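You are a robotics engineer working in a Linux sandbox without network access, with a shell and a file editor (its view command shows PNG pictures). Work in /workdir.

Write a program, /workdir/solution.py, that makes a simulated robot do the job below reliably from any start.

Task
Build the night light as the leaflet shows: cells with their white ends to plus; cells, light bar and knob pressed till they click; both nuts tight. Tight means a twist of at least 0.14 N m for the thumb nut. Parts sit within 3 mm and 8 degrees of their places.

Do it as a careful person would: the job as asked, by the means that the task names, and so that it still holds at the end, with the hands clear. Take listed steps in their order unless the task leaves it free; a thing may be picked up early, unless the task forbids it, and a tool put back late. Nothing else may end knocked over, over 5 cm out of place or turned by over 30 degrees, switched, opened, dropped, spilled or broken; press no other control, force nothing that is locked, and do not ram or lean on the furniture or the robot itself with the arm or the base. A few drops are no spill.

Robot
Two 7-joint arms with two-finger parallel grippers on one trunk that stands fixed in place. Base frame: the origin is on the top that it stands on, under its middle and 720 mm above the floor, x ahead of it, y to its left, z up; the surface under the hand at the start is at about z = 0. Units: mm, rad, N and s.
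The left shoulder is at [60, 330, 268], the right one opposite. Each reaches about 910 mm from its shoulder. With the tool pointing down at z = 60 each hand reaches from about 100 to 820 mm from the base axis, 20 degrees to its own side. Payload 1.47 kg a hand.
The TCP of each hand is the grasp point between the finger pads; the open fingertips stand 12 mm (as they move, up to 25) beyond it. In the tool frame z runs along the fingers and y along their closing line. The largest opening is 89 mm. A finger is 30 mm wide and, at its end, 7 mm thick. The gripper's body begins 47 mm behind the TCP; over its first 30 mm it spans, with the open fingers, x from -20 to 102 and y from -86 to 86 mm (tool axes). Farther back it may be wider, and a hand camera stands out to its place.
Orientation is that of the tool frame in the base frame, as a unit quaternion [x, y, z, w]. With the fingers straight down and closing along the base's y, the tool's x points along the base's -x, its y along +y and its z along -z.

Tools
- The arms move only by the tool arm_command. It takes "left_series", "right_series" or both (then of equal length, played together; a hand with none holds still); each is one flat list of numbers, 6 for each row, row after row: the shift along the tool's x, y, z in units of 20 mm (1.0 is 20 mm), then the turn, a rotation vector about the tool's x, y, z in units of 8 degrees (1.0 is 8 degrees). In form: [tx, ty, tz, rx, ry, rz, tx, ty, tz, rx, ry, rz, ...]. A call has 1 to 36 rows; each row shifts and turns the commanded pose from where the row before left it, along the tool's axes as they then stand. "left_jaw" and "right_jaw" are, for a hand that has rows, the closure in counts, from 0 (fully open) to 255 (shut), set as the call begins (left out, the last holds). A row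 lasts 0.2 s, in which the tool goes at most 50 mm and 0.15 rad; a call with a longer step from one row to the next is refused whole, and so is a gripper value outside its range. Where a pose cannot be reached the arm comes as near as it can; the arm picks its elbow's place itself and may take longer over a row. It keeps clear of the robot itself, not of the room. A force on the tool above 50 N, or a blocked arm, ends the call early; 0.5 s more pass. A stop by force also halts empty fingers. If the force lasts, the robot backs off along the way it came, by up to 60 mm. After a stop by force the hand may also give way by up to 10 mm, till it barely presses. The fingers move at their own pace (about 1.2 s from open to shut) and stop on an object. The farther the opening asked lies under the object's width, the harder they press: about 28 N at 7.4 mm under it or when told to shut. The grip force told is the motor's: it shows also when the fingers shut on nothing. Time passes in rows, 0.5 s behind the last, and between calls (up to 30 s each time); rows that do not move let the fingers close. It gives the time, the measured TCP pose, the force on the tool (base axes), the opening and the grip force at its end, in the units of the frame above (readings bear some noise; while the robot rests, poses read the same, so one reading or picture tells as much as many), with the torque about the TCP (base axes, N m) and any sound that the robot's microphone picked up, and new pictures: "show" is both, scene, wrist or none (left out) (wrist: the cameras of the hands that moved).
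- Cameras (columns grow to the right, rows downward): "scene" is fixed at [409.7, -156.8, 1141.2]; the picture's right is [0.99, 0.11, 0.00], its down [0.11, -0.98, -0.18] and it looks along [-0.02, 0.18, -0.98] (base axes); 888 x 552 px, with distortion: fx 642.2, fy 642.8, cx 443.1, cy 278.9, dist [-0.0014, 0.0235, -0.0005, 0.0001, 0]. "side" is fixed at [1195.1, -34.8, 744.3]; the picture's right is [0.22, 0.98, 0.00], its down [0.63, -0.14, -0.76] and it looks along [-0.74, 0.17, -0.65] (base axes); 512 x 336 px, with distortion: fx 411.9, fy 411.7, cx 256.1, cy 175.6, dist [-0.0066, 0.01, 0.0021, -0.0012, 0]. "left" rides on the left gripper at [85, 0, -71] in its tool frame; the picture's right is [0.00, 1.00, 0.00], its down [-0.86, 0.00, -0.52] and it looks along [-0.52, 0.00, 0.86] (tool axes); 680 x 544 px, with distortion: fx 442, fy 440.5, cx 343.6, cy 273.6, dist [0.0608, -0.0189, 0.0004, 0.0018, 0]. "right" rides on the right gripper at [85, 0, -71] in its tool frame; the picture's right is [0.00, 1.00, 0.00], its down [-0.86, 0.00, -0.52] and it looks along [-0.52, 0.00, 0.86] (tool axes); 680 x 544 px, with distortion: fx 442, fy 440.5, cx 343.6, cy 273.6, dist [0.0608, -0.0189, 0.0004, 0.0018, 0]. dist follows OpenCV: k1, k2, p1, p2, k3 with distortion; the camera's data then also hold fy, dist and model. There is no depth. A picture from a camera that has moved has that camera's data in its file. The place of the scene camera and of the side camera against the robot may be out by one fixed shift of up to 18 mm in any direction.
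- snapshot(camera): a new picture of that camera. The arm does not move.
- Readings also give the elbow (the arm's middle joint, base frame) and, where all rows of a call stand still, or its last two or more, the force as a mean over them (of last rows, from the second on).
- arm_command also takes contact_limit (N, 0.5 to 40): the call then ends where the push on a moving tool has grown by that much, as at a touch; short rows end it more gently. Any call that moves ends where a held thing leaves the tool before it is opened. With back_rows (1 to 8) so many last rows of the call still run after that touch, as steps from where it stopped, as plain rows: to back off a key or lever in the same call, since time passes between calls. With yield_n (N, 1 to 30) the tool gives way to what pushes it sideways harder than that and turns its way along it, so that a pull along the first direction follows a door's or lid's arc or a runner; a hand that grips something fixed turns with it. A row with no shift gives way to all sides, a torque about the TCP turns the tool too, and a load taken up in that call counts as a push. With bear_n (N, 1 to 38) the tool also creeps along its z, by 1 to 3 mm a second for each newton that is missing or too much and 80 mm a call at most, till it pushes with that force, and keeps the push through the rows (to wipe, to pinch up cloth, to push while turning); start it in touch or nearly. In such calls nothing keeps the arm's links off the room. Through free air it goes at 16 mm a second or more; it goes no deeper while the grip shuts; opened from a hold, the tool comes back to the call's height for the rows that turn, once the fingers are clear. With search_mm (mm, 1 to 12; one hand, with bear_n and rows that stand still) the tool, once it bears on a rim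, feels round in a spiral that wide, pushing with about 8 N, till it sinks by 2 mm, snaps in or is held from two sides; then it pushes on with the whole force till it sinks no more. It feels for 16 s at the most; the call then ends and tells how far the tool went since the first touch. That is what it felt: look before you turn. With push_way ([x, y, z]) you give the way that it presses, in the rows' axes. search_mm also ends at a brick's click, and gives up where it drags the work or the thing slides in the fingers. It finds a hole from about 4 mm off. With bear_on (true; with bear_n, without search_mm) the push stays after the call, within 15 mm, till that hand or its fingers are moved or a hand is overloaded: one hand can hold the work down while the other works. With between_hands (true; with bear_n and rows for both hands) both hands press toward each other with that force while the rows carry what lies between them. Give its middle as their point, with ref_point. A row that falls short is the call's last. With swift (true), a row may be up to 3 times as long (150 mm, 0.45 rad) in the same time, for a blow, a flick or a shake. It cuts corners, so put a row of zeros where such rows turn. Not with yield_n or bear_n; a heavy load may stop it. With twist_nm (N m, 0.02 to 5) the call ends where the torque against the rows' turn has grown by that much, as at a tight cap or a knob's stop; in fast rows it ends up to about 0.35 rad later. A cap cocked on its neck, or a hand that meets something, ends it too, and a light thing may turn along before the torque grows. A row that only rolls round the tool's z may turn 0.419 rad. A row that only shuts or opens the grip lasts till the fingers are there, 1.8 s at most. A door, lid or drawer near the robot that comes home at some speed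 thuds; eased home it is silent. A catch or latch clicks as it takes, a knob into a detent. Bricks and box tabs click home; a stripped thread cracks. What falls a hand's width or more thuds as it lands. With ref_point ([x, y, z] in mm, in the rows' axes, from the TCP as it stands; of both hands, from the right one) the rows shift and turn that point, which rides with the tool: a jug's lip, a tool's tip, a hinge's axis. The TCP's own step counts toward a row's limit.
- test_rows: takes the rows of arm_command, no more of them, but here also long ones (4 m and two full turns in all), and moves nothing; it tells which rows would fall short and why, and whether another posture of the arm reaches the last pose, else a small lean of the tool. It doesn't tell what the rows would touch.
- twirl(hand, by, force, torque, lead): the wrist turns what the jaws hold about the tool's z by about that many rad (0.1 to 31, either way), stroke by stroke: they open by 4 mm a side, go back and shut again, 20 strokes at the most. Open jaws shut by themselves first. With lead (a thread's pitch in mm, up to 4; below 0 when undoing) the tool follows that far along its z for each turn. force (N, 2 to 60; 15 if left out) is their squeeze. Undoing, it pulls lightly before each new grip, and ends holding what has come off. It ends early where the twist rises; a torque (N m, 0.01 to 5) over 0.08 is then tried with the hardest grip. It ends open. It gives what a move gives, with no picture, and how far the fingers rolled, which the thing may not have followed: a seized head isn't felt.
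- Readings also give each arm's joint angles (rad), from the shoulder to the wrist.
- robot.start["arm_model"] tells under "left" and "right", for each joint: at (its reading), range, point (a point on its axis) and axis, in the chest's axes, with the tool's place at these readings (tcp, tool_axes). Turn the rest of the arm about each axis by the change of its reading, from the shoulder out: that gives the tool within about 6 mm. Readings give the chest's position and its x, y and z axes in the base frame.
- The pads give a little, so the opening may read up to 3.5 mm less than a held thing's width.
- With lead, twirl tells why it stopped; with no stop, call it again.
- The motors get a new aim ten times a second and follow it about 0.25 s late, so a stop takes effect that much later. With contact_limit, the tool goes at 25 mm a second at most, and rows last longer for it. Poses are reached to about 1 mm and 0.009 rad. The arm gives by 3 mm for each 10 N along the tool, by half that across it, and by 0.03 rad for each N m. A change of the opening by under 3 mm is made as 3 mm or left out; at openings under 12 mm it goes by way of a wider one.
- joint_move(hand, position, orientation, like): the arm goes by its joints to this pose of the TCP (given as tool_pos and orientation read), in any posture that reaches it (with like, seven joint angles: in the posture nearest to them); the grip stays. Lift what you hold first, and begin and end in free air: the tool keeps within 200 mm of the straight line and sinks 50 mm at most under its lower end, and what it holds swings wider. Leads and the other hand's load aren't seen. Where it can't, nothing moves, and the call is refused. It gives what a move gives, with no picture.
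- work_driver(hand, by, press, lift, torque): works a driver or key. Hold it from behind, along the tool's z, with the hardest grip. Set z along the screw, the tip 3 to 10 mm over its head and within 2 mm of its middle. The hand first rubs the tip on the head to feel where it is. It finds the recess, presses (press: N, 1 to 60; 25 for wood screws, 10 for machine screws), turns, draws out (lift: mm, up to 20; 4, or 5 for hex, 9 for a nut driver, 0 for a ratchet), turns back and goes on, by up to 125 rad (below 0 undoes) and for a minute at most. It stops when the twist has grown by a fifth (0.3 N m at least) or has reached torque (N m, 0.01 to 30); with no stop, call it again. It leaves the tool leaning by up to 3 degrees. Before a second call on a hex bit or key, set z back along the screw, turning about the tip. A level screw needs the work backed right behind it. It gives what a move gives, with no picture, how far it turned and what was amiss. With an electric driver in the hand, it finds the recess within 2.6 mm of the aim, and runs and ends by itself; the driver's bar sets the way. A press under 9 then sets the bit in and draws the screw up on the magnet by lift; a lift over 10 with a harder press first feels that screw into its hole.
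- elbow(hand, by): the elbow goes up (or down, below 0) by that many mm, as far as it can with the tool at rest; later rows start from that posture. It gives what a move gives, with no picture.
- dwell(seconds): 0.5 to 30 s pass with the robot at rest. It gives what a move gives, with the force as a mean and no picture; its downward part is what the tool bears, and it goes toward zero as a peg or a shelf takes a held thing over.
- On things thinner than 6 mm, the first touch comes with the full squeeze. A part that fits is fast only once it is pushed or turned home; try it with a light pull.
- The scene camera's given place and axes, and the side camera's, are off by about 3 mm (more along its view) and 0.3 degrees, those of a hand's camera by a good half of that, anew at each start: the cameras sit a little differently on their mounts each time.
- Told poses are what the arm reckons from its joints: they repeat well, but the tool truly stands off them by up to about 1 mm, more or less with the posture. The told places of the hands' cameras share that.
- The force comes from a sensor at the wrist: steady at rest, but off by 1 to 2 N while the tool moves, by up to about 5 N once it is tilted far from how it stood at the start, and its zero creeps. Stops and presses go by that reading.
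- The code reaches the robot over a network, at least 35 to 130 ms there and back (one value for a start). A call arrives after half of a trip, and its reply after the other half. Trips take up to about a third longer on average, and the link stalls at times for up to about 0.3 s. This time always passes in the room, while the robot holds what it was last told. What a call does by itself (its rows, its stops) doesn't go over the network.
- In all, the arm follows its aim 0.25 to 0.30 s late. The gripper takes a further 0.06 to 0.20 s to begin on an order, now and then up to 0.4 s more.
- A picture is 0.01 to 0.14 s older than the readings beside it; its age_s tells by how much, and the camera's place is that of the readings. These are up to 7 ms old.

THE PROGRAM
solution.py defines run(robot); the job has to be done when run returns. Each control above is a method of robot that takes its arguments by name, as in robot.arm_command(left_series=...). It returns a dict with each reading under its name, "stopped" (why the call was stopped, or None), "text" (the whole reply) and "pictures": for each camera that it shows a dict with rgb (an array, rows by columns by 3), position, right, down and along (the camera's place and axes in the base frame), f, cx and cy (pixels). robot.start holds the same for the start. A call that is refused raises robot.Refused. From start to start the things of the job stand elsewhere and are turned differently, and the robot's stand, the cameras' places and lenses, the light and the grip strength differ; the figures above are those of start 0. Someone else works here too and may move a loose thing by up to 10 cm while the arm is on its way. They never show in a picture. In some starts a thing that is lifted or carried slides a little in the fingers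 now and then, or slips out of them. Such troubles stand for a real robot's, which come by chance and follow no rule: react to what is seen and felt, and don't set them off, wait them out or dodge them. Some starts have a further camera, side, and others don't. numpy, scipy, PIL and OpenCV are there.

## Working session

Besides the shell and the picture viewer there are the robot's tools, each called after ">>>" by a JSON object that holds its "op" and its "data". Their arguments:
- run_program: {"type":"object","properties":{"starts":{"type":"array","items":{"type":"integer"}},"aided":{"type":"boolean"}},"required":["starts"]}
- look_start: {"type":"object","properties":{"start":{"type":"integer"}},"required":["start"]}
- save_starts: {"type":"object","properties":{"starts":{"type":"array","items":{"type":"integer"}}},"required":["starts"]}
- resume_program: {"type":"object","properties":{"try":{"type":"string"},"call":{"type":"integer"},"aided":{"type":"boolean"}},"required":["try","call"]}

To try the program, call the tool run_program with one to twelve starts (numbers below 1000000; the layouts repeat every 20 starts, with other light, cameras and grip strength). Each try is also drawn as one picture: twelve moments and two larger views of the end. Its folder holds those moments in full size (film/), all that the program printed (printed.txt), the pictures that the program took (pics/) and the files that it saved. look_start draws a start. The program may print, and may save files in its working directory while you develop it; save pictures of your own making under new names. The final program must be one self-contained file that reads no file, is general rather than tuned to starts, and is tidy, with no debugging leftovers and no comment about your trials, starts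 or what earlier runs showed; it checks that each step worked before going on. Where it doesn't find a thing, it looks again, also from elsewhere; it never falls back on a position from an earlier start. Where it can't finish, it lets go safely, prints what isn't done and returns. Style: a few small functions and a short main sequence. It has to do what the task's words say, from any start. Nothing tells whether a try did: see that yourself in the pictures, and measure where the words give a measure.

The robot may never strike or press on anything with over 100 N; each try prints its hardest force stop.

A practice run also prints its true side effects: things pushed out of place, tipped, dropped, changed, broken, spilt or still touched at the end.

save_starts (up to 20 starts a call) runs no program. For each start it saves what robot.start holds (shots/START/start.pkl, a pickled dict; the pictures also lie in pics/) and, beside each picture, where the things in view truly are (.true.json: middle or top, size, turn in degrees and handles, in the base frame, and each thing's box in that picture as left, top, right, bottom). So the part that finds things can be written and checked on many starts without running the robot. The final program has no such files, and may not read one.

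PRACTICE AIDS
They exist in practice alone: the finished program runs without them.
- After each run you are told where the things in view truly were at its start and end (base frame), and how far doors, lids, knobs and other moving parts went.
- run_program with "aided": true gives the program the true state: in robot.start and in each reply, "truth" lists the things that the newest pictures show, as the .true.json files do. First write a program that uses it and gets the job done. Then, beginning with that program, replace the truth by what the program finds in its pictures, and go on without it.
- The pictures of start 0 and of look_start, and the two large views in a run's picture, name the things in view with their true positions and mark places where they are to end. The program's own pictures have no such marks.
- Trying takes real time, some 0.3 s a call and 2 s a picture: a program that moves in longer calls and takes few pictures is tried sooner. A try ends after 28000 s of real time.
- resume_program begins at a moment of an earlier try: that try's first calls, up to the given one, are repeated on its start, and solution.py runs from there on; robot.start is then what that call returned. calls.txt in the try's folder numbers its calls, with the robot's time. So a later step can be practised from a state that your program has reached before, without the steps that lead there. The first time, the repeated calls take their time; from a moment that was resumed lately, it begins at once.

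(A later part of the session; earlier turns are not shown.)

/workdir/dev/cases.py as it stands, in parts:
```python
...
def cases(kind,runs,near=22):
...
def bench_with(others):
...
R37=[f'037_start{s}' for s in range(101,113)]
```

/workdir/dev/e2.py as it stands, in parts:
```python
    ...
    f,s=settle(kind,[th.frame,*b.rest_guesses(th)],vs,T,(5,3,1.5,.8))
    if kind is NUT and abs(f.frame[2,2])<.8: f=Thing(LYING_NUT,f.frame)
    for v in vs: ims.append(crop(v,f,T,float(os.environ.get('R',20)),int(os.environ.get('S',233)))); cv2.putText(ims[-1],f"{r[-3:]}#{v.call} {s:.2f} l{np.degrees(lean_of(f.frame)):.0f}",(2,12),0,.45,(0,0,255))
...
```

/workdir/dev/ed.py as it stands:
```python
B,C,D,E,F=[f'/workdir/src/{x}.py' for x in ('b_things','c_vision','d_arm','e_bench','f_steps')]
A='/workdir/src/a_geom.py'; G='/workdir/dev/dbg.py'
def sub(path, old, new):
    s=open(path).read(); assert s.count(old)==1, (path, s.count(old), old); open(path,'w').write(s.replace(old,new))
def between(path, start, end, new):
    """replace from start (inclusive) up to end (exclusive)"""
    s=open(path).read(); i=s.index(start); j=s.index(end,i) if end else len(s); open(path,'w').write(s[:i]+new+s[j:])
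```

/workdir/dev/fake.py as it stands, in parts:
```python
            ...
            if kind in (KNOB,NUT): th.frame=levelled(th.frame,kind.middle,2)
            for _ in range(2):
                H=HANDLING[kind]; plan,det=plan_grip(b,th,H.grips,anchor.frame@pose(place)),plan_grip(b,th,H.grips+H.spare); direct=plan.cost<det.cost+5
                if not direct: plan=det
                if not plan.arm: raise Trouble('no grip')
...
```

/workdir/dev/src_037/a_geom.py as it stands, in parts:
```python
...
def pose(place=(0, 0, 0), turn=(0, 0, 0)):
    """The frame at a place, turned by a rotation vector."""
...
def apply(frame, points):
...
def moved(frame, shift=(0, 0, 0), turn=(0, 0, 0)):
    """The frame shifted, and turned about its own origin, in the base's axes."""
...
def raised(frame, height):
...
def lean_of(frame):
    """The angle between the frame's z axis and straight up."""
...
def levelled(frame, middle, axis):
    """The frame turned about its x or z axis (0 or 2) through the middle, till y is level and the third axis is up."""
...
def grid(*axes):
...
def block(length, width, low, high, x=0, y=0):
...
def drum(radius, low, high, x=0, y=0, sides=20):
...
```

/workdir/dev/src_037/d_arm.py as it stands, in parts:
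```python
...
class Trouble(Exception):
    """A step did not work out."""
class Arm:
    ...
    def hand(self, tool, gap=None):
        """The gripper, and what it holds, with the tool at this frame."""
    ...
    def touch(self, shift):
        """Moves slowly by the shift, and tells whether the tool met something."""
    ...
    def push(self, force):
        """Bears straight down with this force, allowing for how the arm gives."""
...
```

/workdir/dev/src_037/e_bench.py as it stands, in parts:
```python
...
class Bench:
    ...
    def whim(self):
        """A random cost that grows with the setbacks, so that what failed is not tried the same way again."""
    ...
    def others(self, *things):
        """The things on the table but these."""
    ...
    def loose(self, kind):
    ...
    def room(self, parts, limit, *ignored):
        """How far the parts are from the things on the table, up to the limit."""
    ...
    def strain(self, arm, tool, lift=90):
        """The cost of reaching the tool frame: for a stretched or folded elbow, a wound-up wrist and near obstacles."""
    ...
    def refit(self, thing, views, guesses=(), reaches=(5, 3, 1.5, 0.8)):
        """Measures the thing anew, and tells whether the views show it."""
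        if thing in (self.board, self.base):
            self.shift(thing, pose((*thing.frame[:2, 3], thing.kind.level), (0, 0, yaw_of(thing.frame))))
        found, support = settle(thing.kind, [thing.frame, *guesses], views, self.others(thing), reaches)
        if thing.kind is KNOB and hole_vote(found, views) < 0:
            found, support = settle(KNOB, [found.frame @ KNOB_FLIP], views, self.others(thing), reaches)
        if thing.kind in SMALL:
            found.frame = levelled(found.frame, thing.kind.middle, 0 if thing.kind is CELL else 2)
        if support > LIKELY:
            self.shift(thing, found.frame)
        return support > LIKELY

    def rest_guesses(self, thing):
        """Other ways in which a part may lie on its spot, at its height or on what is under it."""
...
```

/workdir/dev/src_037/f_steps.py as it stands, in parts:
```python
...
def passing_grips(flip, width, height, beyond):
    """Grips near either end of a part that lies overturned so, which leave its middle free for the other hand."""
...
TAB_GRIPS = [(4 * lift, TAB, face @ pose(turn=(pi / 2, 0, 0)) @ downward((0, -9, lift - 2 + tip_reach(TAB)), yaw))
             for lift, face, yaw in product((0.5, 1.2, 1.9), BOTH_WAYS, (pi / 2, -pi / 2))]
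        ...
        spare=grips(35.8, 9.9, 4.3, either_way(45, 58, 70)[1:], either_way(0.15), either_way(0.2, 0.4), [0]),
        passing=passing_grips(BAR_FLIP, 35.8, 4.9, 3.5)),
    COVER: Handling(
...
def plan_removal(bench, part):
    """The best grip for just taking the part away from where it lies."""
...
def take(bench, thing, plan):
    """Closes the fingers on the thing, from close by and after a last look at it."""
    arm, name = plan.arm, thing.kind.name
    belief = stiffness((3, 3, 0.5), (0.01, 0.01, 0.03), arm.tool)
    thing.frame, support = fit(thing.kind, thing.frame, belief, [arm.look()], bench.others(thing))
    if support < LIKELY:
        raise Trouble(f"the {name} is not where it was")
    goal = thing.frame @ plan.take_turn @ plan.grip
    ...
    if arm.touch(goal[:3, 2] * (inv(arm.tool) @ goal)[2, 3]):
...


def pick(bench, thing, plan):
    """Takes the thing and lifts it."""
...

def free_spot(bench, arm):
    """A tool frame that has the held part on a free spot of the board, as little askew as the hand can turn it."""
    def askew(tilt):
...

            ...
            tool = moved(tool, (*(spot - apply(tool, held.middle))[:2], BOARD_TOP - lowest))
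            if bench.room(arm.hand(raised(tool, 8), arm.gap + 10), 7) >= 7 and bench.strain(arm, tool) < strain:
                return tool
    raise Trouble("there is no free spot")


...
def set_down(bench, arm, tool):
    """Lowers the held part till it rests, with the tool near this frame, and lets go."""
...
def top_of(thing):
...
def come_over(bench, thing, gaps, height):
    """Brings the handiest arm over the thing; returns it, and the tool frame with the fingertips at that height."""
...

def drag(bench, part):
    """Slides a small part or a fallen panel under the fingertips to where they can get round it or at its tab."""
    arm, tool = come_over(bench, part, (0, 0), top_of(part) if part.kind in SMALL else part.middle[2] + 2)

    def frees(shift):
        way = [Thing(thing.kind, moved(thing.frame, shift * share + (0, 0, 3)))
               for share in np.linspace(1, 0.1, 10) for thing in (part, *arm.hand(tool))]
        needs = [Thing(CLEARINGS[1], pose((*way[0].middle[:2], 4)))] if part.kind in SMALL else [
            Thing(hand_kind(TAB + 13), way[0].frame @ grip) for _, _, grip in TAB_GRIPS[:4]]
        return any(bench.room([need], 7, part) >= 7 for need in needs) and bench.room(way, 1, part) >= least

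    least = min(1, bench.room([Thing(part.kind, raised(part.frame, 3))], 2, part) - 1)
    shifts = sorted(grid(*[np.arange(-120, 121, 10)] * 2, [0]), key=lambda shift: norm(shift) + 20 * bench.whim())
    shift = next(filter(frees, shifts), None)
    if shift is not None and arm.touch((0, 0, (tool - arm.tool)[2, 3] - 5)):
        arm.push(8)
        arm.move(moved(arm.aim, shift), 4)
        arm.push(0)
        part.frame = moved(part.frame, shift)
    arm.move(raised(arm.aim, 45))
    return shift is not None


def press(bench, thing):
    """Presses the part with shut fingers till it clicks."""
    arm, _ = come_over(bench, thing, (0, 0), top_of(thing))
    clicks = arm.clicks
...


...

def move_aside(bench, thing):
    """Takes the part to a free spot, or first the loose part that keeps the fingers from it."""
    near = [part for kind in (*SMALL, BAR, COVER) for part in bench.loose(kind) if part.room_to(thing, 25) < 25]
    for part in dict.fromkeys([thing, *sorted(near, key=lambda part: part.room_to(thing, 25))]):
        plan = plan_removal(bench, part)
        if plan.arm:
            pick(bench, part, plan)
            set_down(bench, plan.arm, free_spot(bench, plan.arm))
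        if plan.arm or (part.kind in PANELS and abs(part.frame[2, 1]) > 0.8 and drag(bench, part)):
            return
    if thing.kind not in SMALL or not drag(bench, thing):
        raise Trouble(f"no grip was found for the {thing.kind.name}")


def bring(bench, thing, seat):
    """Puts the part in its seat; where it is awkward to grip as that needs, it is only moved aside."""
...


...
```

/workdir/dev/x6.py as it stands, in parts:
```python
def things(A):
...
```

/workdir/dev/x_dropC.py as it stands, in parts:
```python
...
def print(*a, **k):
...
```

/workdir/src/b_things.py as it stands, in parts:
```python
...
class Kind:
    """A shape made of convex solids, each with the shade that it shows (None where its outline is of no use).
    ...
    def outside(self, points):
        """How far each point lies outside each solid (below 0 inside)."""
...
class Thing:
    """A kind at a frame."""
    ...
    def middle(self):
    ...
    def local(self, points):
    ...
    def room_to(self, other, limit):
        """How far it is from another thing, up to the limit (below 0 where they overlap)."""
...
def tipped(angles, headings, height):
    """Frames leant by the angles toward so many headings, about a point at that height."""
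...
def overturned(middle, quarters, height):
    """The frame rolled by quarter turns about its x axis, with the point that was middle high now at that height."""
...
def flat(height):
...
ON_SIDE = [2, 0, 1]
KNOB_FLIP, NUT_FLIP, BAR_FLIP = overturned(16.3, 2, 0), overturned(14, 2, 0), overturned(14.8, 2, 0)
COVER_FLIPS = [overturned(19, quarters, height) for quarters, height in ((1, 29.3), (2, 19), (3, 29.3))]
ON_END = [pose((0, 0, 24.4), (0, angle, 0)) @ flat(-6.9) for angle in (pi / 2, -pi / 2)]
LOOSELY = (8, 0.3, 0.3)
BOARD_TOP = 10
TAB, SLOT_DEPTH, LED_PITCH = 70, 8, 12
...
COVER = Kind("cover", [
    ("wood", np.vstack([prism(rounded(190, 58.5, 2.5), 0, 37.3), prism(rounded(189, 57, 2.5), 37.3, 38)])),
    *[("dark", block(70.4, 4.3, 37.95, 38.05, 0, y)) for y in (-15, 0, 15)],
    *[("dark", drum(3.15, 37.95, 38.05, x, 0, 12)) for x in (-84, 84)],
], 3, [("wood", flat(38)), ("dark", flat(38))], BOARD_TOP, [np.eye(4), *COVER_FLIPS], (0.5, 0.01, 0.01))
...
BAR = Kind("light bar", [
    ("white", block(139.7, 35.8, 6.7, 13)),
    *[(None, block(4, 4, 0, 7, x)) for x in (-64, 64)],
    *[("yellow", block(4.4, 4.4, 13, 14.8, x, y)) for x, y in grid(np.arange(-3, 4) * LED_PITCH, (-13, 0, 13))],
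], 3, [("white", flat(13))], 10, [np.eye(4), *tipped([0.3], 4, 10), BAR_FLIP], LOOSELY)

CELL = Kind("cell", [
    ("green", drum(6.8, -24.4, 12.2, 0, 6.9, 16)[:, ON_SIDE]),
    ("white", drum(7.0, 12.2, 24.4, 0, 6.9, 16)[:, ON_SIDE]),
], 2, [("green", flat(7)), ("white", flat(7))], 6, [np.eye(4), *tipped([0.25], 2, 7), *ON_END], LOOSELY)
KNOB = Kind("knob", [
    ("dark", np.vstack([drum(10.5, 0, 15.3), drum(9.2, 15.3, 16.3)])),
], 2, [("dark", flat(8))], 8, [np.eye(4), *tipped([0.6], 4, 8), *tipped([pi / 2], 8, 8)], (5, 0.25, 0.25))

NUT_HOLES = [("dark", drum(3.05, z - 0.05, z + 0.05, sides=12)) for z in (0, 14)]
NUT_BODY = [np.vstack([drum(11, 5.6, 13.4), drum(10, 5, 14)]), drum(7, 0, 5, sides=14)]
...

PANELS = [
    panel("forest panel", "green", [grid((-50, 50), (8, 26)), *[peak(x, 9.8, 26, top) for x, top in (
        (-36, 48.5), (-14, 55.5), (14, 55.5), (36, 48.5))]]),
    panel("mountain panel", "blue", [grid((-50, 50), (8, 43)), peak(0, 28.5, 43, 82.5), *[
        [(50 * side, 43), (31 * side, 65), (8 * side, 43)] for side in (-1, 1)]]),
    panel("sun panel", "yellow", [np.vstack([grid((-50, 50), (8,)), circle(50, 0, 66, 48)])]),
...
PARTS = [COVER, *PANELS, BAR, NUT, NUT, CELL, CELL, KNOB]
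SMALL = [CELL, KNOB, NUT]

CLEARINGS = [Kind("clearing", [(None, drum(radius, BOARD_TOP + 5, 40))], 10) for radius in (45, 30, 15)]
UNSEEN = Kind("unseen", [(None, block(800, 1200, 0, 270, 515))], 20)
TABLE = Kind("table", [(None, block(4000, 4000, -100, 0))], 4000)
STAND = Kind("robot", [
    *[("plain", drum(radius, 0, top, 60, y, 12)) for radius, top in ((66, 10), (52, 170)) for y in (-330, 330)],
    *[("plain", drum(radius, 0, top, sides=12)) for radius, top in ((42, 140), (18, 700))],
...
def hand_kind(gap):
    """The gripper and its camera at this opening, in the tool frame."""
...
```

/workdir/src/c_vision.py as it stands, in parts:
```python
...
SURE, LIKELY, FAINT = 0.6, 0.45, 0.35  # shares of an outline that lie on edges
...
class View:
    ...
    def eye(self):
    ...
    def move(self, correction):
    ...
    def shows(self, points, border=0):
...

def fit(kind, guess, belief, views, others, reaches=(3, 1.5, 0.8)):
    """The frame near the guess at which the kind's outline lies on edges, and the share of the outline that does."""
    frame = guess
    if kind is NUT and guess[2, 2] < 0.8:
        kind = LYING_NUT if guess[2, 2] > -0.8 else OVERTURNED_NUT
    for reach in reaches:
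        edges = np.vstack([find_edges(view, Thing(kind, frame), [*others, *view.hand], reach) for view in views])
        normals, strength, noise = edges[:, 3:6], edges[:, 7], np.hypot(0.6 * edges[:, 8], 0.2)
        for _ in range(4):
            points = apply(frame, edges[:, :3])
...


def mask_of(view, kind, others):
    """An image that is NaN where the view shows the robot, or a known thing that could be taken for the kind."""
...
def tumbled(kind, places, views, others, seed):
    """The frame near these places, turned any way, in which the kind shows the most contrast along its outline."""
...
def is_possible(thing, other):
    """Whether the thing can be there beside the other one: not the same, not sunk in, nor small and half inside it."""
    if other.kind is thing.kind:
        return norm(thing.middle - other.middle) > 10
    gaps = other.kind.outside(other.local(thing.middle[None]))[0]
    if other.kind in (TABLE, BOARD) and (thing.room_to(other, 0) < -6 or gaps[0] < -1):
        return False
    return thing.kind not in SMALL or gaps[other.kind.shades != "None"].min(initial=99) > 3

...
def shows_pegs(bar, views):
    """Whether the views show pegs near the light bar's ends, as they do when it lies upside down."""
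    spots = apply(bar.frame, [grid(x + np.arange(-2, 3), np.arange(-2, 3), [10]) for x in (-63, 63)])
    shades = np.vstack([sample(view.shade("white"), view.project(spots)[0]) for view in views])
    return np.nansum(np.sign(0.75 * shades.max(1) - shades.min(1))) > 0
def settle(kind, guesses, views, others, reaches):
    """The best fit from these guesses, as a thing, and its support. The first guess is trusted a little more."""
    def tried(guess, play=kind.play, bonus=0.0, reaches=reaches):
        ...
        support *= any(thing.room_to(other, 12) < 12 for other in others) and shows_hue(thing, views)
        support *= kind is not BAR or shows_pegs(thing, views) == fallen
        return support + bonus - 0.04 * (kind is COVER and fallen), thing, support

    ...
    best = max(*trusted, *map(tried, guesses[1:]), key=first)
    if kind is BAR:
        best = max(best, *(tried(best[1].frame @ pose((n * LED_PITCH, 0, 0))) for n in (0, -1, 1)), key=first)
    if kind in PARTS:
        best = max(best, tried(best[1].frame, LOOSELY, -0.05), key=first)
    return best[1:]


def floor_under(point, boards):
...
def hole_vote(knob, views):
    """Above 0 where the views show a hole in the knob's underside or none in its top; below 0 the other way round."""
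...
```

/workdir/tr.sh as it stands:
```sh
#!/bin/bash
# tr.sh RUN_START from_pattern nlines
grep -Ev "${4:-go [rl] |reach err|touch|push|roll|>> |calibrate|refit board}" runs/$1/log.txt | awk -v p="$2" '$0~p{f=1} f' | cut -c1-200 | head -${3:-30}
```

View /workdir/v/a.png

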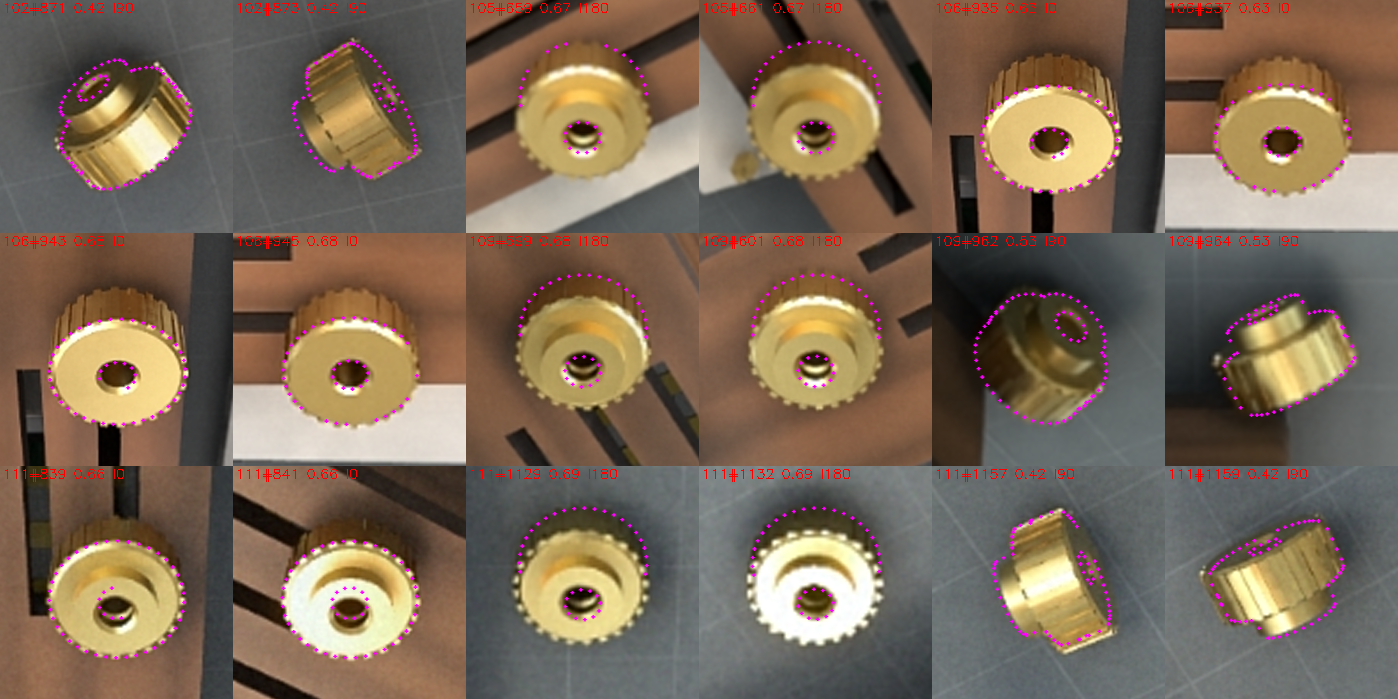

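```bash
cd /workdir; PYTHONPATH=dev python - <<'EOF'
from ed import *
between(B,'NUT_HOLES = [','PANELS = [','''NUT_BODY = [(None, np.vstack([drum(11, 5.7, 13.3), drum(10, 5, 14)])), (None, drum(7, 0, 5, sides=14))]
NUT_HOLES = [("dark", drum(3.05, z - 0.05, z + 0.05, sides=12)) for z in (0, 14)]
NUT = Kind("thumb nut", [
    ("yellow", drum(11.3, 13.3, 13.4)), *NUT_BODY, *NUT_HOLES,
], 2, [("yellow", flat(13.35))], 20, [flat(12), np.eye(4), NUT_FLIP, *tipped([0.9, pi / 2], 8, 7.5)], (3, 0.02, 0.02))
OVERTURNED_NUT = Kind("thumb nut", [("yellow", drum(11.3, 5.6, 5.7)), *NUT_BODY, *NUT_HOLES], 2)
LYING_NUT = Kind("thumb nut", [("yellow", drum(11.2, 5, 14)), ("yellow", drum(7, 0, 5, sides=14)), *NUT_HOLES], 2)

''')
sub(B,'''KNOB_FLIP, NUT_FLIP, BAR_FLIP = overturned(16.3, 2, 0), overturned(14, 2, 0), overturned(14.8, 2, 0)''',
'''KNOB_FLIP, NUT_FLIP, BAR_FLIP = overturned(16.3, 2, 0), overturned(14, 2, 0), overturned(13, 2, 0)''')
sub(B,'''SMALL = [CELL, KNOB, NUT]
''','''SMALL = [CELL, KNOB, NUT]
LOOK_ALIKES = {  # frames, seen from a thing's own, in which it would look much the same
    BAR: [overturned(9.85, 2, 9.85), pose((LED_PITCH, 0, 0)), pose((-LED_PITCH, 0, 0))],
    COVER: [overturned(19, 2, 19)],
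    NUT: [overturned(9.5, 2, 9.5)],
}
''')
sub(C,'''    if kind is BAR:
        best = max(best, *(tried(best[1].frame @ pose((n * LED_PITCH, 0, 0))) for n in (0, -1, 1)), key=first)
    if kind in PARTS:
        best = max(best, tried(best[1].frame, LOOSELY, -0.05), key=first)
''','''    if kind in PARTS:
        best = max(best, tried(best[1].frame, LOOSELY, -0.05), key=first)
        twins = [best[1].frame @ twin for twin in LOOK_ALIKES.get(kind, ())]
        best = max([best, *map(tried, twins)], key=first)
''')
EOF
cd dev; sed -i 's/    if kind is NUT and abs(f.frame\[2,2\])<.8: f=Thing(LYING_NUT,f.frame)/    if kind is NUT and f.frame[2,2]<.8: f=Thing(LYING_NUT if f.frame[2,2]>-.8 else OVERTURNED_NUT,f.frame)/' e2.py; python e1.py NUT & python e1.py BAR; wait; R=85 S=350 C=4 python e2.py BAR 102#400 106#530 105#445 111#508 112#495 105#778
```

```text
up 46 median [0.87 0.4  0.31 0.71 0.38] min s 0.68
flip 12 median [0.85 0.7  0.69 1.76 5.21] min s 0.0
side 6 median [0.8  0.42 0.42 0.49 0.45] min s 0.55
8 102#400 t180 s0.75 d3 l-12; 105#445 t161 s0.15 d2 l-142; 105#778 t164 s0.00 d1 l-164; 106#530 t180 s0.77 d1 l-11; 106#551 t180 s0.81 d2 l-11; 111#508 t172 s0.76 d3 l-10; 112#495 t55 s0.55 d11 l123; 112#503 t55 s0.59 d13 l120
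up 44 median [0.73 0.35 0.29 0.72 0.15] min s 0.0
side 12 median [0.53 0.2  0.42 0.53 0.13] min s 0.39
flip 18 median [0.67 0.42 0.34 0.37 0.08] min s 0.61
8 102#873 t90 s0.39 d2 l-39; 105#663 t180 s0.65 d4 l-180; 107#1040 t0 s0.00 d4 l0; 108#809 t180 s0.65 d3 l-180; 108#858 t0 s0.00 d1 l0; 109#603 t180 s0.64 d4 l-180; 109#964 t90 s0.49 d1 l-0; 111#1159 t90 s0.47 d1 l0
```

View /workdir/v/a.png

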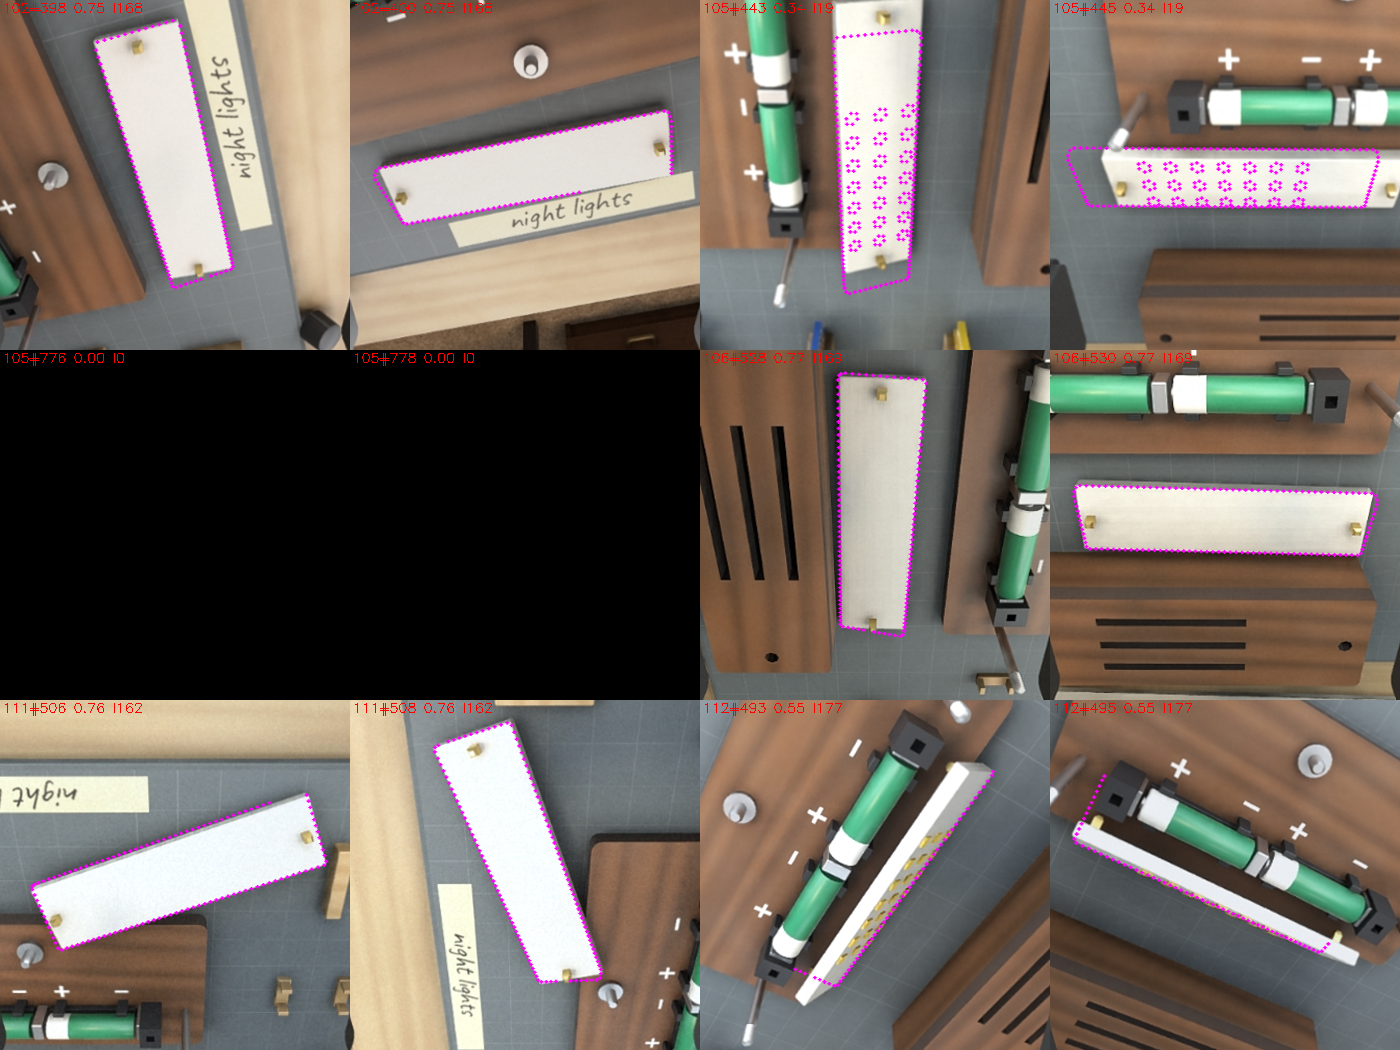

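```bash
cd /workdir; PYTHONPATH=dev python - <<'EOF'
from ed import *
sub(B,'''], 3, [("white", flat(13))], 10, [np.eye(4), *tipped([0.3], 4, 10), BAR_FLIP], LOOSELY)
''','''], 3, [("white", flat(13))], 10, [np.eye(4), *tipped([0.3], 4, 10), BAR_FLIP], LOOSELY)
BAR_BACK = Kind("light bar", [("white", block(139.7, 35.8, 6.7, 6.8))], 3)
''')
sub(B,'''z + 0.05, sides=12)) for z in (0, 14)]''','''z + 0.05)) for z in (0, 14)]''')
sub(C,'''def fit(kind, guess, belief, views, others, reaches=(3, 1.5, 0.8)):
    """The frame near the guess at which the kind's outline lies on edges, and the share of the outline that does."""
    frame = guess
    if kind is NUT and guess[2, 2] < 0.8:
        kind = LYING_NUT if guess[2, 2] > -0.8 else OVERTURNED_NUT
''','''def fit_shape(kind, guess, belief, views, others, reaches):
    """The frame near the guess at which the kind's outline lies on edges, and the share of the outline that does."""
    frame = guess
''')
sub(C,'''def mask_of(''','''def fit(kind, guess, belief, views, others, reaches=(3, 1.5, 0.8)):
    """The best fit of the outlines that the kind may show in this attitude: shiny upright walls mirror the table."""
    shapes = [BAR, BAR_BACK] if kind is BAR and guess[2, 2] < -0.8 else [kind]
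    if kind is NUT and guess[2, 2] < 0.8:
        shapes = [LYING_NUT if guess[2, 2] > -0.8 else OVERTURNED_NUT]
    return max((fit_shape(shape, guess, belief, views, others, reaches) for shape in shapes), key=second)


def mask_of(''')
sub(C,'''    if other.kind is thing.kind:
        return norm(thing.middle - other.middle) > 10
''','''    if other.kind is thing.kind and norm(thing.middle - other.middle) < 10:
        return False
''')
sub(E,'''        found, support = settle(thing.kind, [thing.frame, *guesses], views, self.others(thing), reaches)
        if thing.kind is KNOB and hole_vote(found, views) < 0:
            found, support = settle(KNOB, [found.frame @ KNOB_FLIP], views, self.others(thing), reaches)
''','''        kind, others = thing.kind, self.others(thing)
        found, support = settle(kind, [thing.frame, *guesses], views, others, reaches)
        if guesses and support < SURE:
            guesses = [tumbled(kind, [thing.frame], views, others, seed) for seed in range(3)]
            found, support = settle(kind, [found.frame, *guesses], views, others, reaches)
        if kind is KNOB and hole_vote(found, views) < 0:
            found, support = settle(KNOB, [found.frame @ KNOB_FLIP], views, others, reaches)
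''')
sub(E,'''        if thing.kind in SMALL:
            found.frame = levelled(found.frame, thing.kind.middle, 0 if thing.kind is CELL else 2)''','''        if kind in SMALL:
            found.frame = levelled(found.frame, kind.middle, 0 if kind is CELL else 2)''')
EOF
cd dev; cat > e1.py <<'EOF'
from cases import *
import off
kind=eval(sys.argv[1]); rng=np.random.default_rng(0); out={}; bad=[]; _s=settle; L={}
def st(*a): L['r']=_s(*a); return L['r']
off.settle=st
for r,vs,T,t,c,mine in cases(kind,sys.argv[2:] or R37):
    b=bench_with(T); U=pose(turn=(0,0,np.arctan2(mine.frame[1,0],mine.frame[0,0]))); th=Thing(kind,moved(U,c+rng.normal(0,2,3)-apply(U,kind.middle))); b.things.append(th)
    if not all(v.shows(c) for v in vs): continue
    b.refit(th,vs,b.rest_guesses(th)); f,s=L['r']; tl=t['tilt']; d=f.middle-c; dl=0 if kind is CELL else np.degrees(lean_of(f.frame))-tl
    cls='up' if tl<25 or kind is CELL else 'flip' if tl>150 else 'side'; out.setdefault(cls,[]).append((s,*abs(d),abs(dl)))
    if s<.5 or norm(d)>3.5 or abs(dl)>(12 if kind in SMALL else 5): bad.append(f"{r[-3:]}#{vs[1].call} t{tl} s{s:.2f} d{norm(d):.0f} l{dl:.0f}")
for k,v in out.items(): v=np.array(v); print(kind.name,k,len(v),'median',np.median(v,0).round(2),'min s',v[:,0].min().round(2))
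print(len(bad),'; '.join(bad))
EOF
python e1.py NUT & python e1.py BAR; wait;  python e1.py COVER & python e1.py KNOB; wait; python e1.py CELL
```

```text
light bar up 46 median [0.87 0.4  0.31 0.71 0.38] min s 0.68
light bar flip 11 median [0.93 0.47 0.61 1.88 0.41] min s 0.2
light bar side 6 median [0.8  0.42 0.42 0.49 0.45] min s 0.58
3 105#445 t161 s0.20 d12 l-124; 112#495 t55 s0.58 d10 l122; 112#503 t55 s0.62 d12 l121
thumb nut up 42 median [0.73 0.37 0.27 0.83 0.14] min s 0.66
thumb nut side 12 median [0.52 0.23 0.45 0.41 0.38] min s 0.42
thumb nut flip 18 median [0.65 0.41 0.37 0.39 0.09] min s 0.6
4 102#873 t90 s0.42 d2 l-5; 107#663 t52 s0.49 d2 l-0; 109#964 t90 s0.47 d1 l-0; 111#1159 t90 s0.45 d1 l0
cover up 32 median [0.84 0.37 0.49 0.29 0.31] min s 0.0
cover flip 3 median [0.57 0.85 0.1  1.34 2.85] min s 0.21
2 104#910 t10 s0.00 d4 l-10; 109#501 t173 s0.21 d4 l-173
knob side 23 median [0.81 0.44 0.4  0.81 1.4 ] min s 0.57
knob up 40 median [0.81 0.44 0.21 0.88 1.61] min s 0.3
knob flip 20 median [0.72 0.3  0.29 0.47 2.45] min s 0.56
1 102#1302 t0 s0.30 d1 l5
cell up 169 median [0.88 0.36 0.35 0.42 0.  ] min s 0.0
1 110#298 t127 s0.00 d1 l0
```

```bash
cd /workdir; PYTHONPATH=dev python - <<'EOF'
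from ed import *
sub(B,'''], 3, [("white", flat(13))], 10, [np.eye(4), *tipped([0.3], 4, 10), BAR_FLIP], LOOSELY)
''','''], 3, [("white", flat(13))], 10, BAR_RESTS, LOOSELY)
''')
sub(B,'''LOOSELY = (8''','''BAR_RESTS = [lean @ flip for flip in (np.eye(4), BAR_FLIP) for lean in (np.eye(4), *tipped([0.3], 4, 10))]
ON_EDGE = [pose((0, y, 0)) @ overturned(9.85, quarters, 9.85) for y in (-11, 11) for quarters in (0.7, 1.3, 2.7, 3.3)]
LOOSELY = (8''')
sub(B,'''pose((-LED_PITCH, 0, 0))],''','''pose((-LED_PITCH, 0, 0)), *ON_EDGE],''')
sub(C,'''        support *= kind is not BAR or shows_pegs(thing, views) == fallen
''','''        support *= kind is not BAR or abs(frame[2, 2]) < 0.8 or shows_pegs(thing, views) == fallen
''')
sub(F,'passing_grips(BAR_FLIP, 35.8, 4.9, 3.5)','passing_grips(BAR_FLIP, 35.8, 3.15, 1.7)')
between(F,'def drag(bench, part):','def press(bench, thing):','''def drag(bench, part):
    """Slides a part under the fingertips to where they can get round it or, if it is a fallen panel, at its tab."""
    kind, end = part.kind, max(0, part.kind.half[0] - 25)
    arm, tool = come_over(bench, part, (0, 0), top_of(part) if kind in SMALL else part.middle[2] + 2)

    def frees(shift):
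        way = [Thing(thing.kind, moved(thing.frame, shift * share + (0, 0, 3)))
               for share in np.linspace(1, 0.1, 10) for thing in (part, *arm.hand(tool))]
        needs = [Thing(hand_kind(TAB + 13), way[0].frame @ grip) for _, _, grip in TAB_GRIPS[:4]] if kind in PANELS else [
            Thing(CLEARINGS[1], pose((*apply(way[0].frame, kind.middle + (x, 0, 0))[:2], 4))) for x in {-end, end}]
        return any(bench.room([need], 7, part) >= 7 for need in needs) and bench.room(way, 1, part) >= least

    least = min(1, bench.room([Thing(kind, raised(part.frame, 3))], 2, part) - 1)
    shifts = sorted(grid(*[np.arange(-120, 121, 10)] * 2, [0]), key=lambda shift: norm(shift) + 20 * bench.whim())
    shift = next(filter(frees, shifts), None)
    if shift is not None and arm.touch((0, 0, (tool - arm.tool)[2, 3] - 5)):
        for _ in range(6):
            arm.push(8)
            arm.move(moved(arm.aim, shift / 6), 4)
        arm.push(0)
        part.frame = moved(part.frame, shift)
    arm.move(raised(arm.aim, 45))
    return shift is not None


''')
between(F,'def move_aside(bench, thing):','def bring(','''def move_aside(bench, thing):
    """Takes the part to a free spot, or first the loose part that keeps the fingers from it, or else drags it."""
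    near = [part for kind in (*SMALL, BAR, COVER) for part in bench.loose(kind) if part.room_to(thing, 25) < 25]
    for part in dict.fromkeys([thing, *sorted(near, key=lambda part: part.room_to(thing, 25))]):
        plan, is_flat = plan_removal(bench, part), part.kind is BAR or (part.kind in PANELS and abs(part.frame[2, 1]) > 0.8)
        if plan.arm:
            pick(bench, part, plan)
            set_down(bench, plan.arm, free_spot(bench, plan.arm, thing))
        if plan.arm or (is_flat and drag(bench, part)):
            return
    if thing.kind not in SMALL or not drag(bench, thing):
        raise Trouble(f"no grip was found for the {thing.kind.name}")


''')
sub(F,'''def free_spot(bench, arm):
    """A tool frame that has the held part on a free spot of the board, as little askew as the hand can turn it."""''',
'''def free_spot(bench, arm, wanted):
    """A tool frame that has the held part on a free spot of the board, as little askew as the hand can turn it.

    Unless it is itself the part that is wanted, it is kept well away from that one.
    """''')
sub(F,'''            if bench.room(arm.hand(raised(tool, 8), arm.gap + 10), 7) >= 7 and bench.strain(arm, tool) < strain:
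                return tool''','''            hand = arm.hand(raised(tool, 8), arm.gap + 10)
            is_apart = wanted is arm.held or hand[1].room_to(wanted, 30) >= 30
            if is_apart and bench.room(hand, 7) >= 7 and bench.strain(arm, tool) < strain:
                return tool''')
EOF
awk 'length>120{print FILENAME": "FNR}' src/*.py; cd dev; python e1.py BAR; cd ..;  f() { ./tr.sh 037_start$1 "$2" 600 | grep -Ev "refit (base|cell|thumb|light)|  held |seat\?|direct inf|passing" | sed 's/thumb //' | cut -c1-125 | awk '{k=$3 $4 $5 $6; if (k!=p) print; p=k}' | head -$3; }; echo 105; f 105 "DRILL dropped knob" 32; 
```

```text
src/f_steps.py: 363
src/f_steps.py: 443
light bar up 46 median [0.87 0.42 0.31 0.75 0.38] min s 0.68
light bar flip 11 median [0.93 0.53 0.61 2.1  0.41] min s 0.35
light bar side 6 median [0.82 0.38 0.52 0.49 0.16] min s 0.64
3 101#655 t24 s0.81 d15 l81; 105#445 t161 s0.35 d11 l-18; 112#503 t55 s0.64 d21 l13
105
#816 1635s !!! TROUBLE DRILL dropped knob at [440 -26 95] base [-29 74 86] 
#822 1644s   refit knob n2 0.02 [438.0 -26.6 17.2] yaw 22.8 lean 0.2 | d [47.0 5.4 -0.8] yaw -49 tilt 180
#826 1651s   refit knob n2 0.00 [438.6 -20.0 12.5] yaw -89.9 lean 87.8 | d [47.6 12.0 -5.5] yaw -49 tilt 180
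#826 1651s search knob 0.76 [390.2 -32.4 18.7] yaw -3.2 lean 2.2 | d [-0.8 -0.4 0.7] yaw -49 tilt 180
#830 1660s   refit knob n2 0.76 [390.3 -32.6 18.2] yaw 174.0 lean 177.2 | d [-0.7 -0.6 0.2] yaw -49 tilt 180
#834 1666s   refit knob n4 0.67 [390.3 -32.5 18.3] yaw -25.9 lean 178.3 | d [-0.7 -0.5 0.3] yaw -49 tilt 180
#834 1666s plan knob detour 26.8 right gap 34 grip [0.4 -0.0 -14.7] z [0.33 0.00 0.94] tool z [0.30 -0.08 -0.95] (5 cpu)
#840 1687s picked knob last look 0.47 [390.3 -32.4 18.3] yaw -14.3 lean 178.3 in tool [8.4 -0.0 22.1] gap 20.7 F [-0.3 0.1 0.
#849 1703s released
#856 1715s   refit knob n2 0.27 [381.0 12.2 30.7] yaw -112.6 lean 62.4 | d [4.0 -6.8 12.7] yaw -121 tilt 180
#856 1715s search knob 0.71 [377.0 18.3 19.3] yaw -6.2 lean 2.5 | d [0.0 -0.7 1.3] yaw -121 tilt 180
#860 1722s   refit knob n2 0.74 [377.0 18.6 18.1] yaw 175.0 lean 177.2 | d [0.0 -0.4 0.1] yaw -121 tilt 180
#864 1729s   refit knob n4 0.69 [377.0 18.6 18.1] yaw 9.2 lean 177.8 | d [-0.0 -0.4 0.1] yaw -121 tilt 180
#864 1729s plan knob detour 27.0 right gap 34 grip [0.4 -0.0 -14.7] z [0.33 0.00 0.94] tool z [0.28 0.10 -0.95] (5 cpu)
#870 1748s picked knob last look 0.68 [376.7 18.5 18.0] yaw 19.7 lean 177.8 in tool [8.2 0.0 21.2] gap 21.1 F [0.0 0.0 -0.1]
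#878 1767s released
#883 1775s   refit knob n2 0.14 [382.7 1.4 24.4] yaw 143.8 lean 74.5 | d [-4.3 9.4 6.4] yaw -26 tilt 180
#883 1775s search knob 0.72 [387.1 -8.2 19.8] yaw 4.0 lean 2.0 | d [0.1 -0.2 1.8] yaw -26 tilt 180
#887 1783s   refit knob n2 0.73 [387.2 -8.1 18.4] yaw -176.6 lean 177.0 | d [0.2 -0.1 0.4] yaw -26 tilt 180
#891 1794s   refit knob n4 0.70 [386.8 -8.2 18.0] yaw -3.8 lean 177.9 | d [-0.2 -0.2 -0.0] yaw -26 tilt 180
#891 1794s plan knob detour 27.1 right gap 34 grip [0.4 -0.0 -14.7] z [0.33 0.00 0.94] tool z [0.26 -0.15 -0.95] (5 cpu)
#894 1810s !!! TROUBLE the knob is not where it was 
#905 1834s   refit knob n2 0.59 [386.9 -8.3 18.2] yaw -28.1 lean 176.5 | d [-0.1 -0.3 0.2] yaw -26 tilt 180
#909 1842s   refit knob n4 0.69 [386.9 -8.4 18.2] yaw -9.7 lean 177.0 | d [-0.1 -0.4 0.2] yaw -26 tilt 180
#909 1842s plan knob detour 26.9 right gap 34 grip [-4.1 -0.0 -14.4] z [0.52 0.00 0.86] tool z [0.46 -0.08 -0.88] (5 cpu)
#909 1842s plan knob detour 27.0 right gap 34 grip [-4.1 -0.0 -14.4] z [0.52 0.00 0.86] tool z [0.46 -0.08 -0.88] (5 cpu)
#913 1861s !!! TROUBLE the knob is not where it was 
#925 1878s   refit knob n2 0.75 [386.9 -8.0 18.5] yaw -10.5 lean 179.2 | d [-0.1 -0.0 0.5] yaw -26 tilt 180
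#931 1892s   refit knob n4 0.69 [386.8 -8.2 18.2] yaw 12.7 lean 177.7 | d [-0.2 -0.2 0.2] yaw -26 tilt 180
#931 1892s plan knob detour 26.7 right gap 34 grip [0.4 -0.0 -14.7] z [0.33 0.00 0.94] tool z [0.21 -0.21 -0.95] (4 cpu)
#931 1892s plan knob detour 26.8 right gap 34 grip [0.4 -0.0 -14.7] z [0.33 0.00 0.94] tool z [0.14 -0.27 -0.95] (5 cpu)
#937 1915s picked knob last look 0.72 [386.9 -8.1 18.2] yaw -45.8 lean 177.7 in tool [8.1 -0.0 21.4] gap 20.7 F [0.0 -0.1 -0.
```

```bash
cd /workdir; PYTHONPATH=dev python - <<'EOF'
from ed import *
sub(B,'''("yellow", drum(7, 0, 5, sides=14)), *NUT_HOLES], 2)''','''("yellow", drum(7, 0, 5, sides=14))], 2)''')
sub(F,'''    if support < LIKELY:
        raise Trouble(f"the {name} is not where it was")''','''    if support < FAINT:
        raise Trouble(f"the {name} is not where it was")''')
EOF
cd dev; python e1.py NUT & R=85 S=350 C=4 python e2.py BAR 101#655 112#495 112#503 105#445; wait
```

```text
thumb nut up 42 median [0.73 0.37 0.27 0.83 0.14] min s 0.66
thumb nut side 12 median [0.59 0.19 0.37 0.58 0.22] min s 0.53
thumb nut flip 18 median [0.65 0.41 0.37 0.39 0.09] min s 0.6
0 
```

View /workdir/v/a.png

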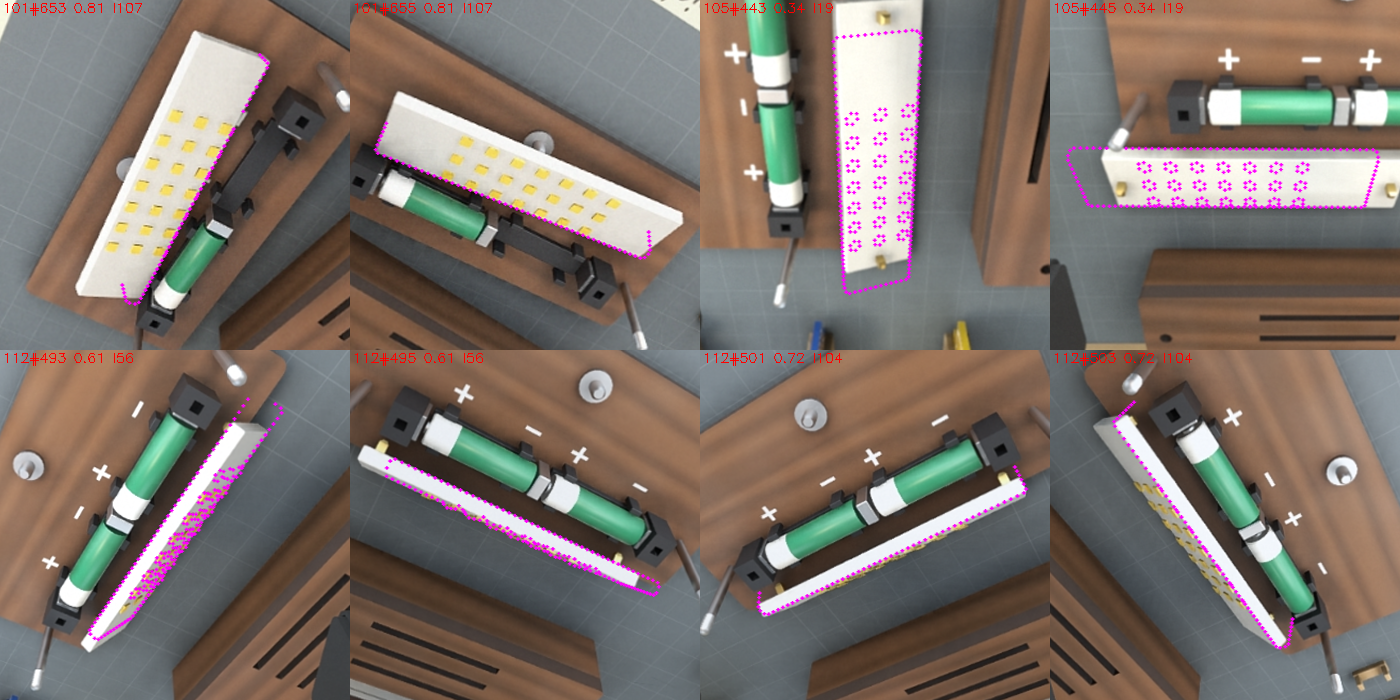

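```bash
cd /workdir; PYTHONPATH=dev python - <<'EOF'
from ed import *
sub(C,'''    return thing.kind not in SMALL or gaps''','''    if other.kind.name == "base" and other.kind.outside(other.local(thing.surface))[:, 0].min() < -3.5:
        return thing.kind not in PARTS
    return thing.kind not in SMALL or gaps''')
sub(C,'''    spots = apply(bar.frame, [grid(x + np.arange(-2, 3), np.arange(-2, 3), [10]) for x in (-63, 63)])
''','''    height = 10 + 5 * np.sign(bar.frame[2, 2])
    spots = apply(bar.frame, [grid(x + np.arange(-2, 3), np.arange(-2, 3), [height]) for x in (-63, 63)])
''')
sub(C,'''        twins = [best[1].frame @ twin for twin in LOOK_ALIKES.get(kind, ())]
        best = max([best, *map(tried, twins)], key=first)
''','''        for _ in range(2):
            best = max([best, *(tried(best[1].frame @ twin) for twin in LOOK_ALIKES.get(kind, ()))], key=first)
''')
sub(C,'''return support + bonus - 0.04 * (kind is COVER and fallen), thing, support''','''return support + bonus - 0.04 * (kind in (COVER, BAR) and fallen), thing, support''')
sub(F,'''        needs = [Thing(hand_kind(TAB + 13), way[0].frame @ grip) for _, _, grip in TAB_GRIPS[:4]] if kind in PANELS else [
            Thing(CLEARINGS[1], pose((*apply(way[0].frame, kind.middle + (x, 0, 0))[:2], 4))) for x in {-end, end}]
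''','''        needs = [Thing(CLEARINGS[1], pose((*apply(way[0].frame, kind.middle + (x, 0, 0))[:2], 4))) for x in {-end, end}]
        if kind in PANELS:
            needs = [Thing(hand_kind(TAB + 13), way[0].frame @ grip) for _, _, grip in TAB_GRIPS[:4]]
''')
sub(F,'''        plan, is_flat = plan_removal(bench, part), part.kind is BAR or (part.kind in PANELS and abs(part.frame[2, 1]) > 0.8)
''','''        plan, is_flat = plan_removal(bench, part), part.kind in PANELS and abs(part.frame[2, 1]) > 0.8
''')
sub(F,'''(is_flat and drag(bench, part))''','''((is_flat or part.kind is BAR) and drag(bench, part))''')
EOF
awk 'length>120{print FILENAME": "FNR}' src/*.py; cd dev;  python e1.py BAR & python e1.py COVER; wait
```

```text
cover up 32 median [0.84 0.37 0.49 0.29 0.31] min s 0.0
cover flip 3 median [0.57 0.85 0.1  1.34 2.85] min s 0.21
2 104#910 t10 s0.00 d4 l-10; 109#501 t173 s0.21 d4 l-173
light bar up 46 median [0.87 0.4  0.31 0.71 0.38] min s 0.68
light bar flip 11 median [0.95 0.53 0.61 1.85 0.41] min s 0.88
light bar side 6 median [0.8  0.38 0.42 0.49 0.29] min s 0.73
0 
```

```bash
cd /workdir; f() { ./tr.sh 037_start$1 "$2" 600 | grep -Ev "refit (base|cell|thumb|light)|  held |seat\?|direct inf|passing" | sed 's/thumb //' | cut -c1-125 | awk '{k=$3 $4 $5 $6; if (k!=p) print; p=k}' | head -$3; }; f 104 "DRILL dropped cover" 6; f 109 "DRILL dropped cover" 9; A=$(for d in runs/02[2-9]_* runs/03[0-2]_*; do [ -f $d/views.pkl ] && grep -q " | d " $d/log.txt && basename $d; done | tr '\n' ' '); echo $A | wc -w; cd dev; (python e1.py NUT $A; python e1.py COVER $A) & (python e1.py BAR $A; python e1.py KNOB $A); wait
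```

```text
#899 2060s !!! TROUBLE DRILL dropped cover at [303 -58 136] base [-139 63 126] 
#908 2073s   refit cover n2 0.11 [305.2 -58.2 28.3] yaw 56.6 lean 0.1 | d [-11.8 -3.2 -7.7] yaw -118 tilt 10
#908 2073s search cover 0.84 [316.6 -54.9 36.1] yaw 62.6 lean 10.0 | d [-0.4 0.1 0.1] yaw -118 tilt 10 (9 cpu)
#912 2088s   refit cover n2 0.89 [316.5 -54.8 36.0] yaw 62.6 lean 9.3 | d [-0.5 0.2 0.0] yaw -118 tilt 10
#912 2088s plan cover direct 1.0 left gap 72 grip [-0.0 -0.0 37.2] z [0.00 0.00 -1.00] tool z [0.13 -0.10 -0.99]
#918 2100s picked cover last look 0.94 [316.7 -54.7 35.5] yaw 62.6 lean 9.4 in tool [0.1 0.0 18.3] gap 57.6 F [-0.3 0.0 0.1]
#469 839s !!! TROUBLE DRILL dropped cover at [503 7 136] base [7 16 126] 
#478 854s   refit cover n2 0.21 [503.9 -2.2 29.9] yaw 89.8 lean 7.3 | d [-101.1 -13.2 -4.1] yaw 102 tilt 173
#486 868s   refit cover n2 0.09 [505.6 2.2 29.2] yaw 89.7 lean 0.4 | d [-99.4 -8.8 -4.8] yaw 102 tilt 173
#486 868s search cover 0.27 [610.1 9.3 46.8] yaw -74.1 lean 110.8 | d [5.1 -1.7 12.8] yaw 102 tilt 173 (13 cpu)
#497 901s search cover 0.48 [605.8 12.0 32.8] yaw -78.5 lean 175.6 | d [0.8 1.0 -1.2] yaw 102 tilt 173 (21 cpu)
#501 931s   refit cover n2 0.45 [605.6 11.6 32.9] yaw -78.4 lean 175.4 | d [0.6 0.6 -1.1] yaw 102 tilt 173
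#513 952s search cover 0.47 [609.4 9.0 34.4] yaw -78.5 lean 172.9 | d [4.4 -2.0 0.4] yaw 102 tilt 173 (17 cpu)
#517 976s   refit cover n2 0.71 [605.5 11.3 33.5] yaw -78.3 lean 173.5 | d [0.5 0.3 -0.5] yaw 102 tilt 173
#524 988s picked cover last look 0.92 [605.3 12.1 33.4] yaw -78.3 lean 173.5 in tool [55.1 0.0 19.9] gap 57.5 F [0.1 0.0 -0.2
20
thumb nut up 73 median [0.72 0.3  0.34 0.83 0.13] min s 0.65
0 
cover flip 3 median [0.67 0.6  0.99 0.61 3.94] min s 0.62
cover side 2 median [0.68 0.36 0.47 0.6  0.06] min s 0.64
cover up 13 median [0.81 0.29 0.2  0.54 0.24] min s 0.66
0 
light bar up 53 median [0.87 0.45 0.43 0.66 0.58] min s 0.6
light bar side 1 median [0.74 0.49 0.62 0.28 0.23] min s 0.74
light bar flip 2 median [0.86 1.07 0.28 2.05 0.69] min s 0.84
0 
knob up 37 median [0.71 0.29 0.37 0.98 2.01] min s 0.57
knob side 6 median [0.73 0.43 0.5  0.84 0.47] min s 0.65
0 
```

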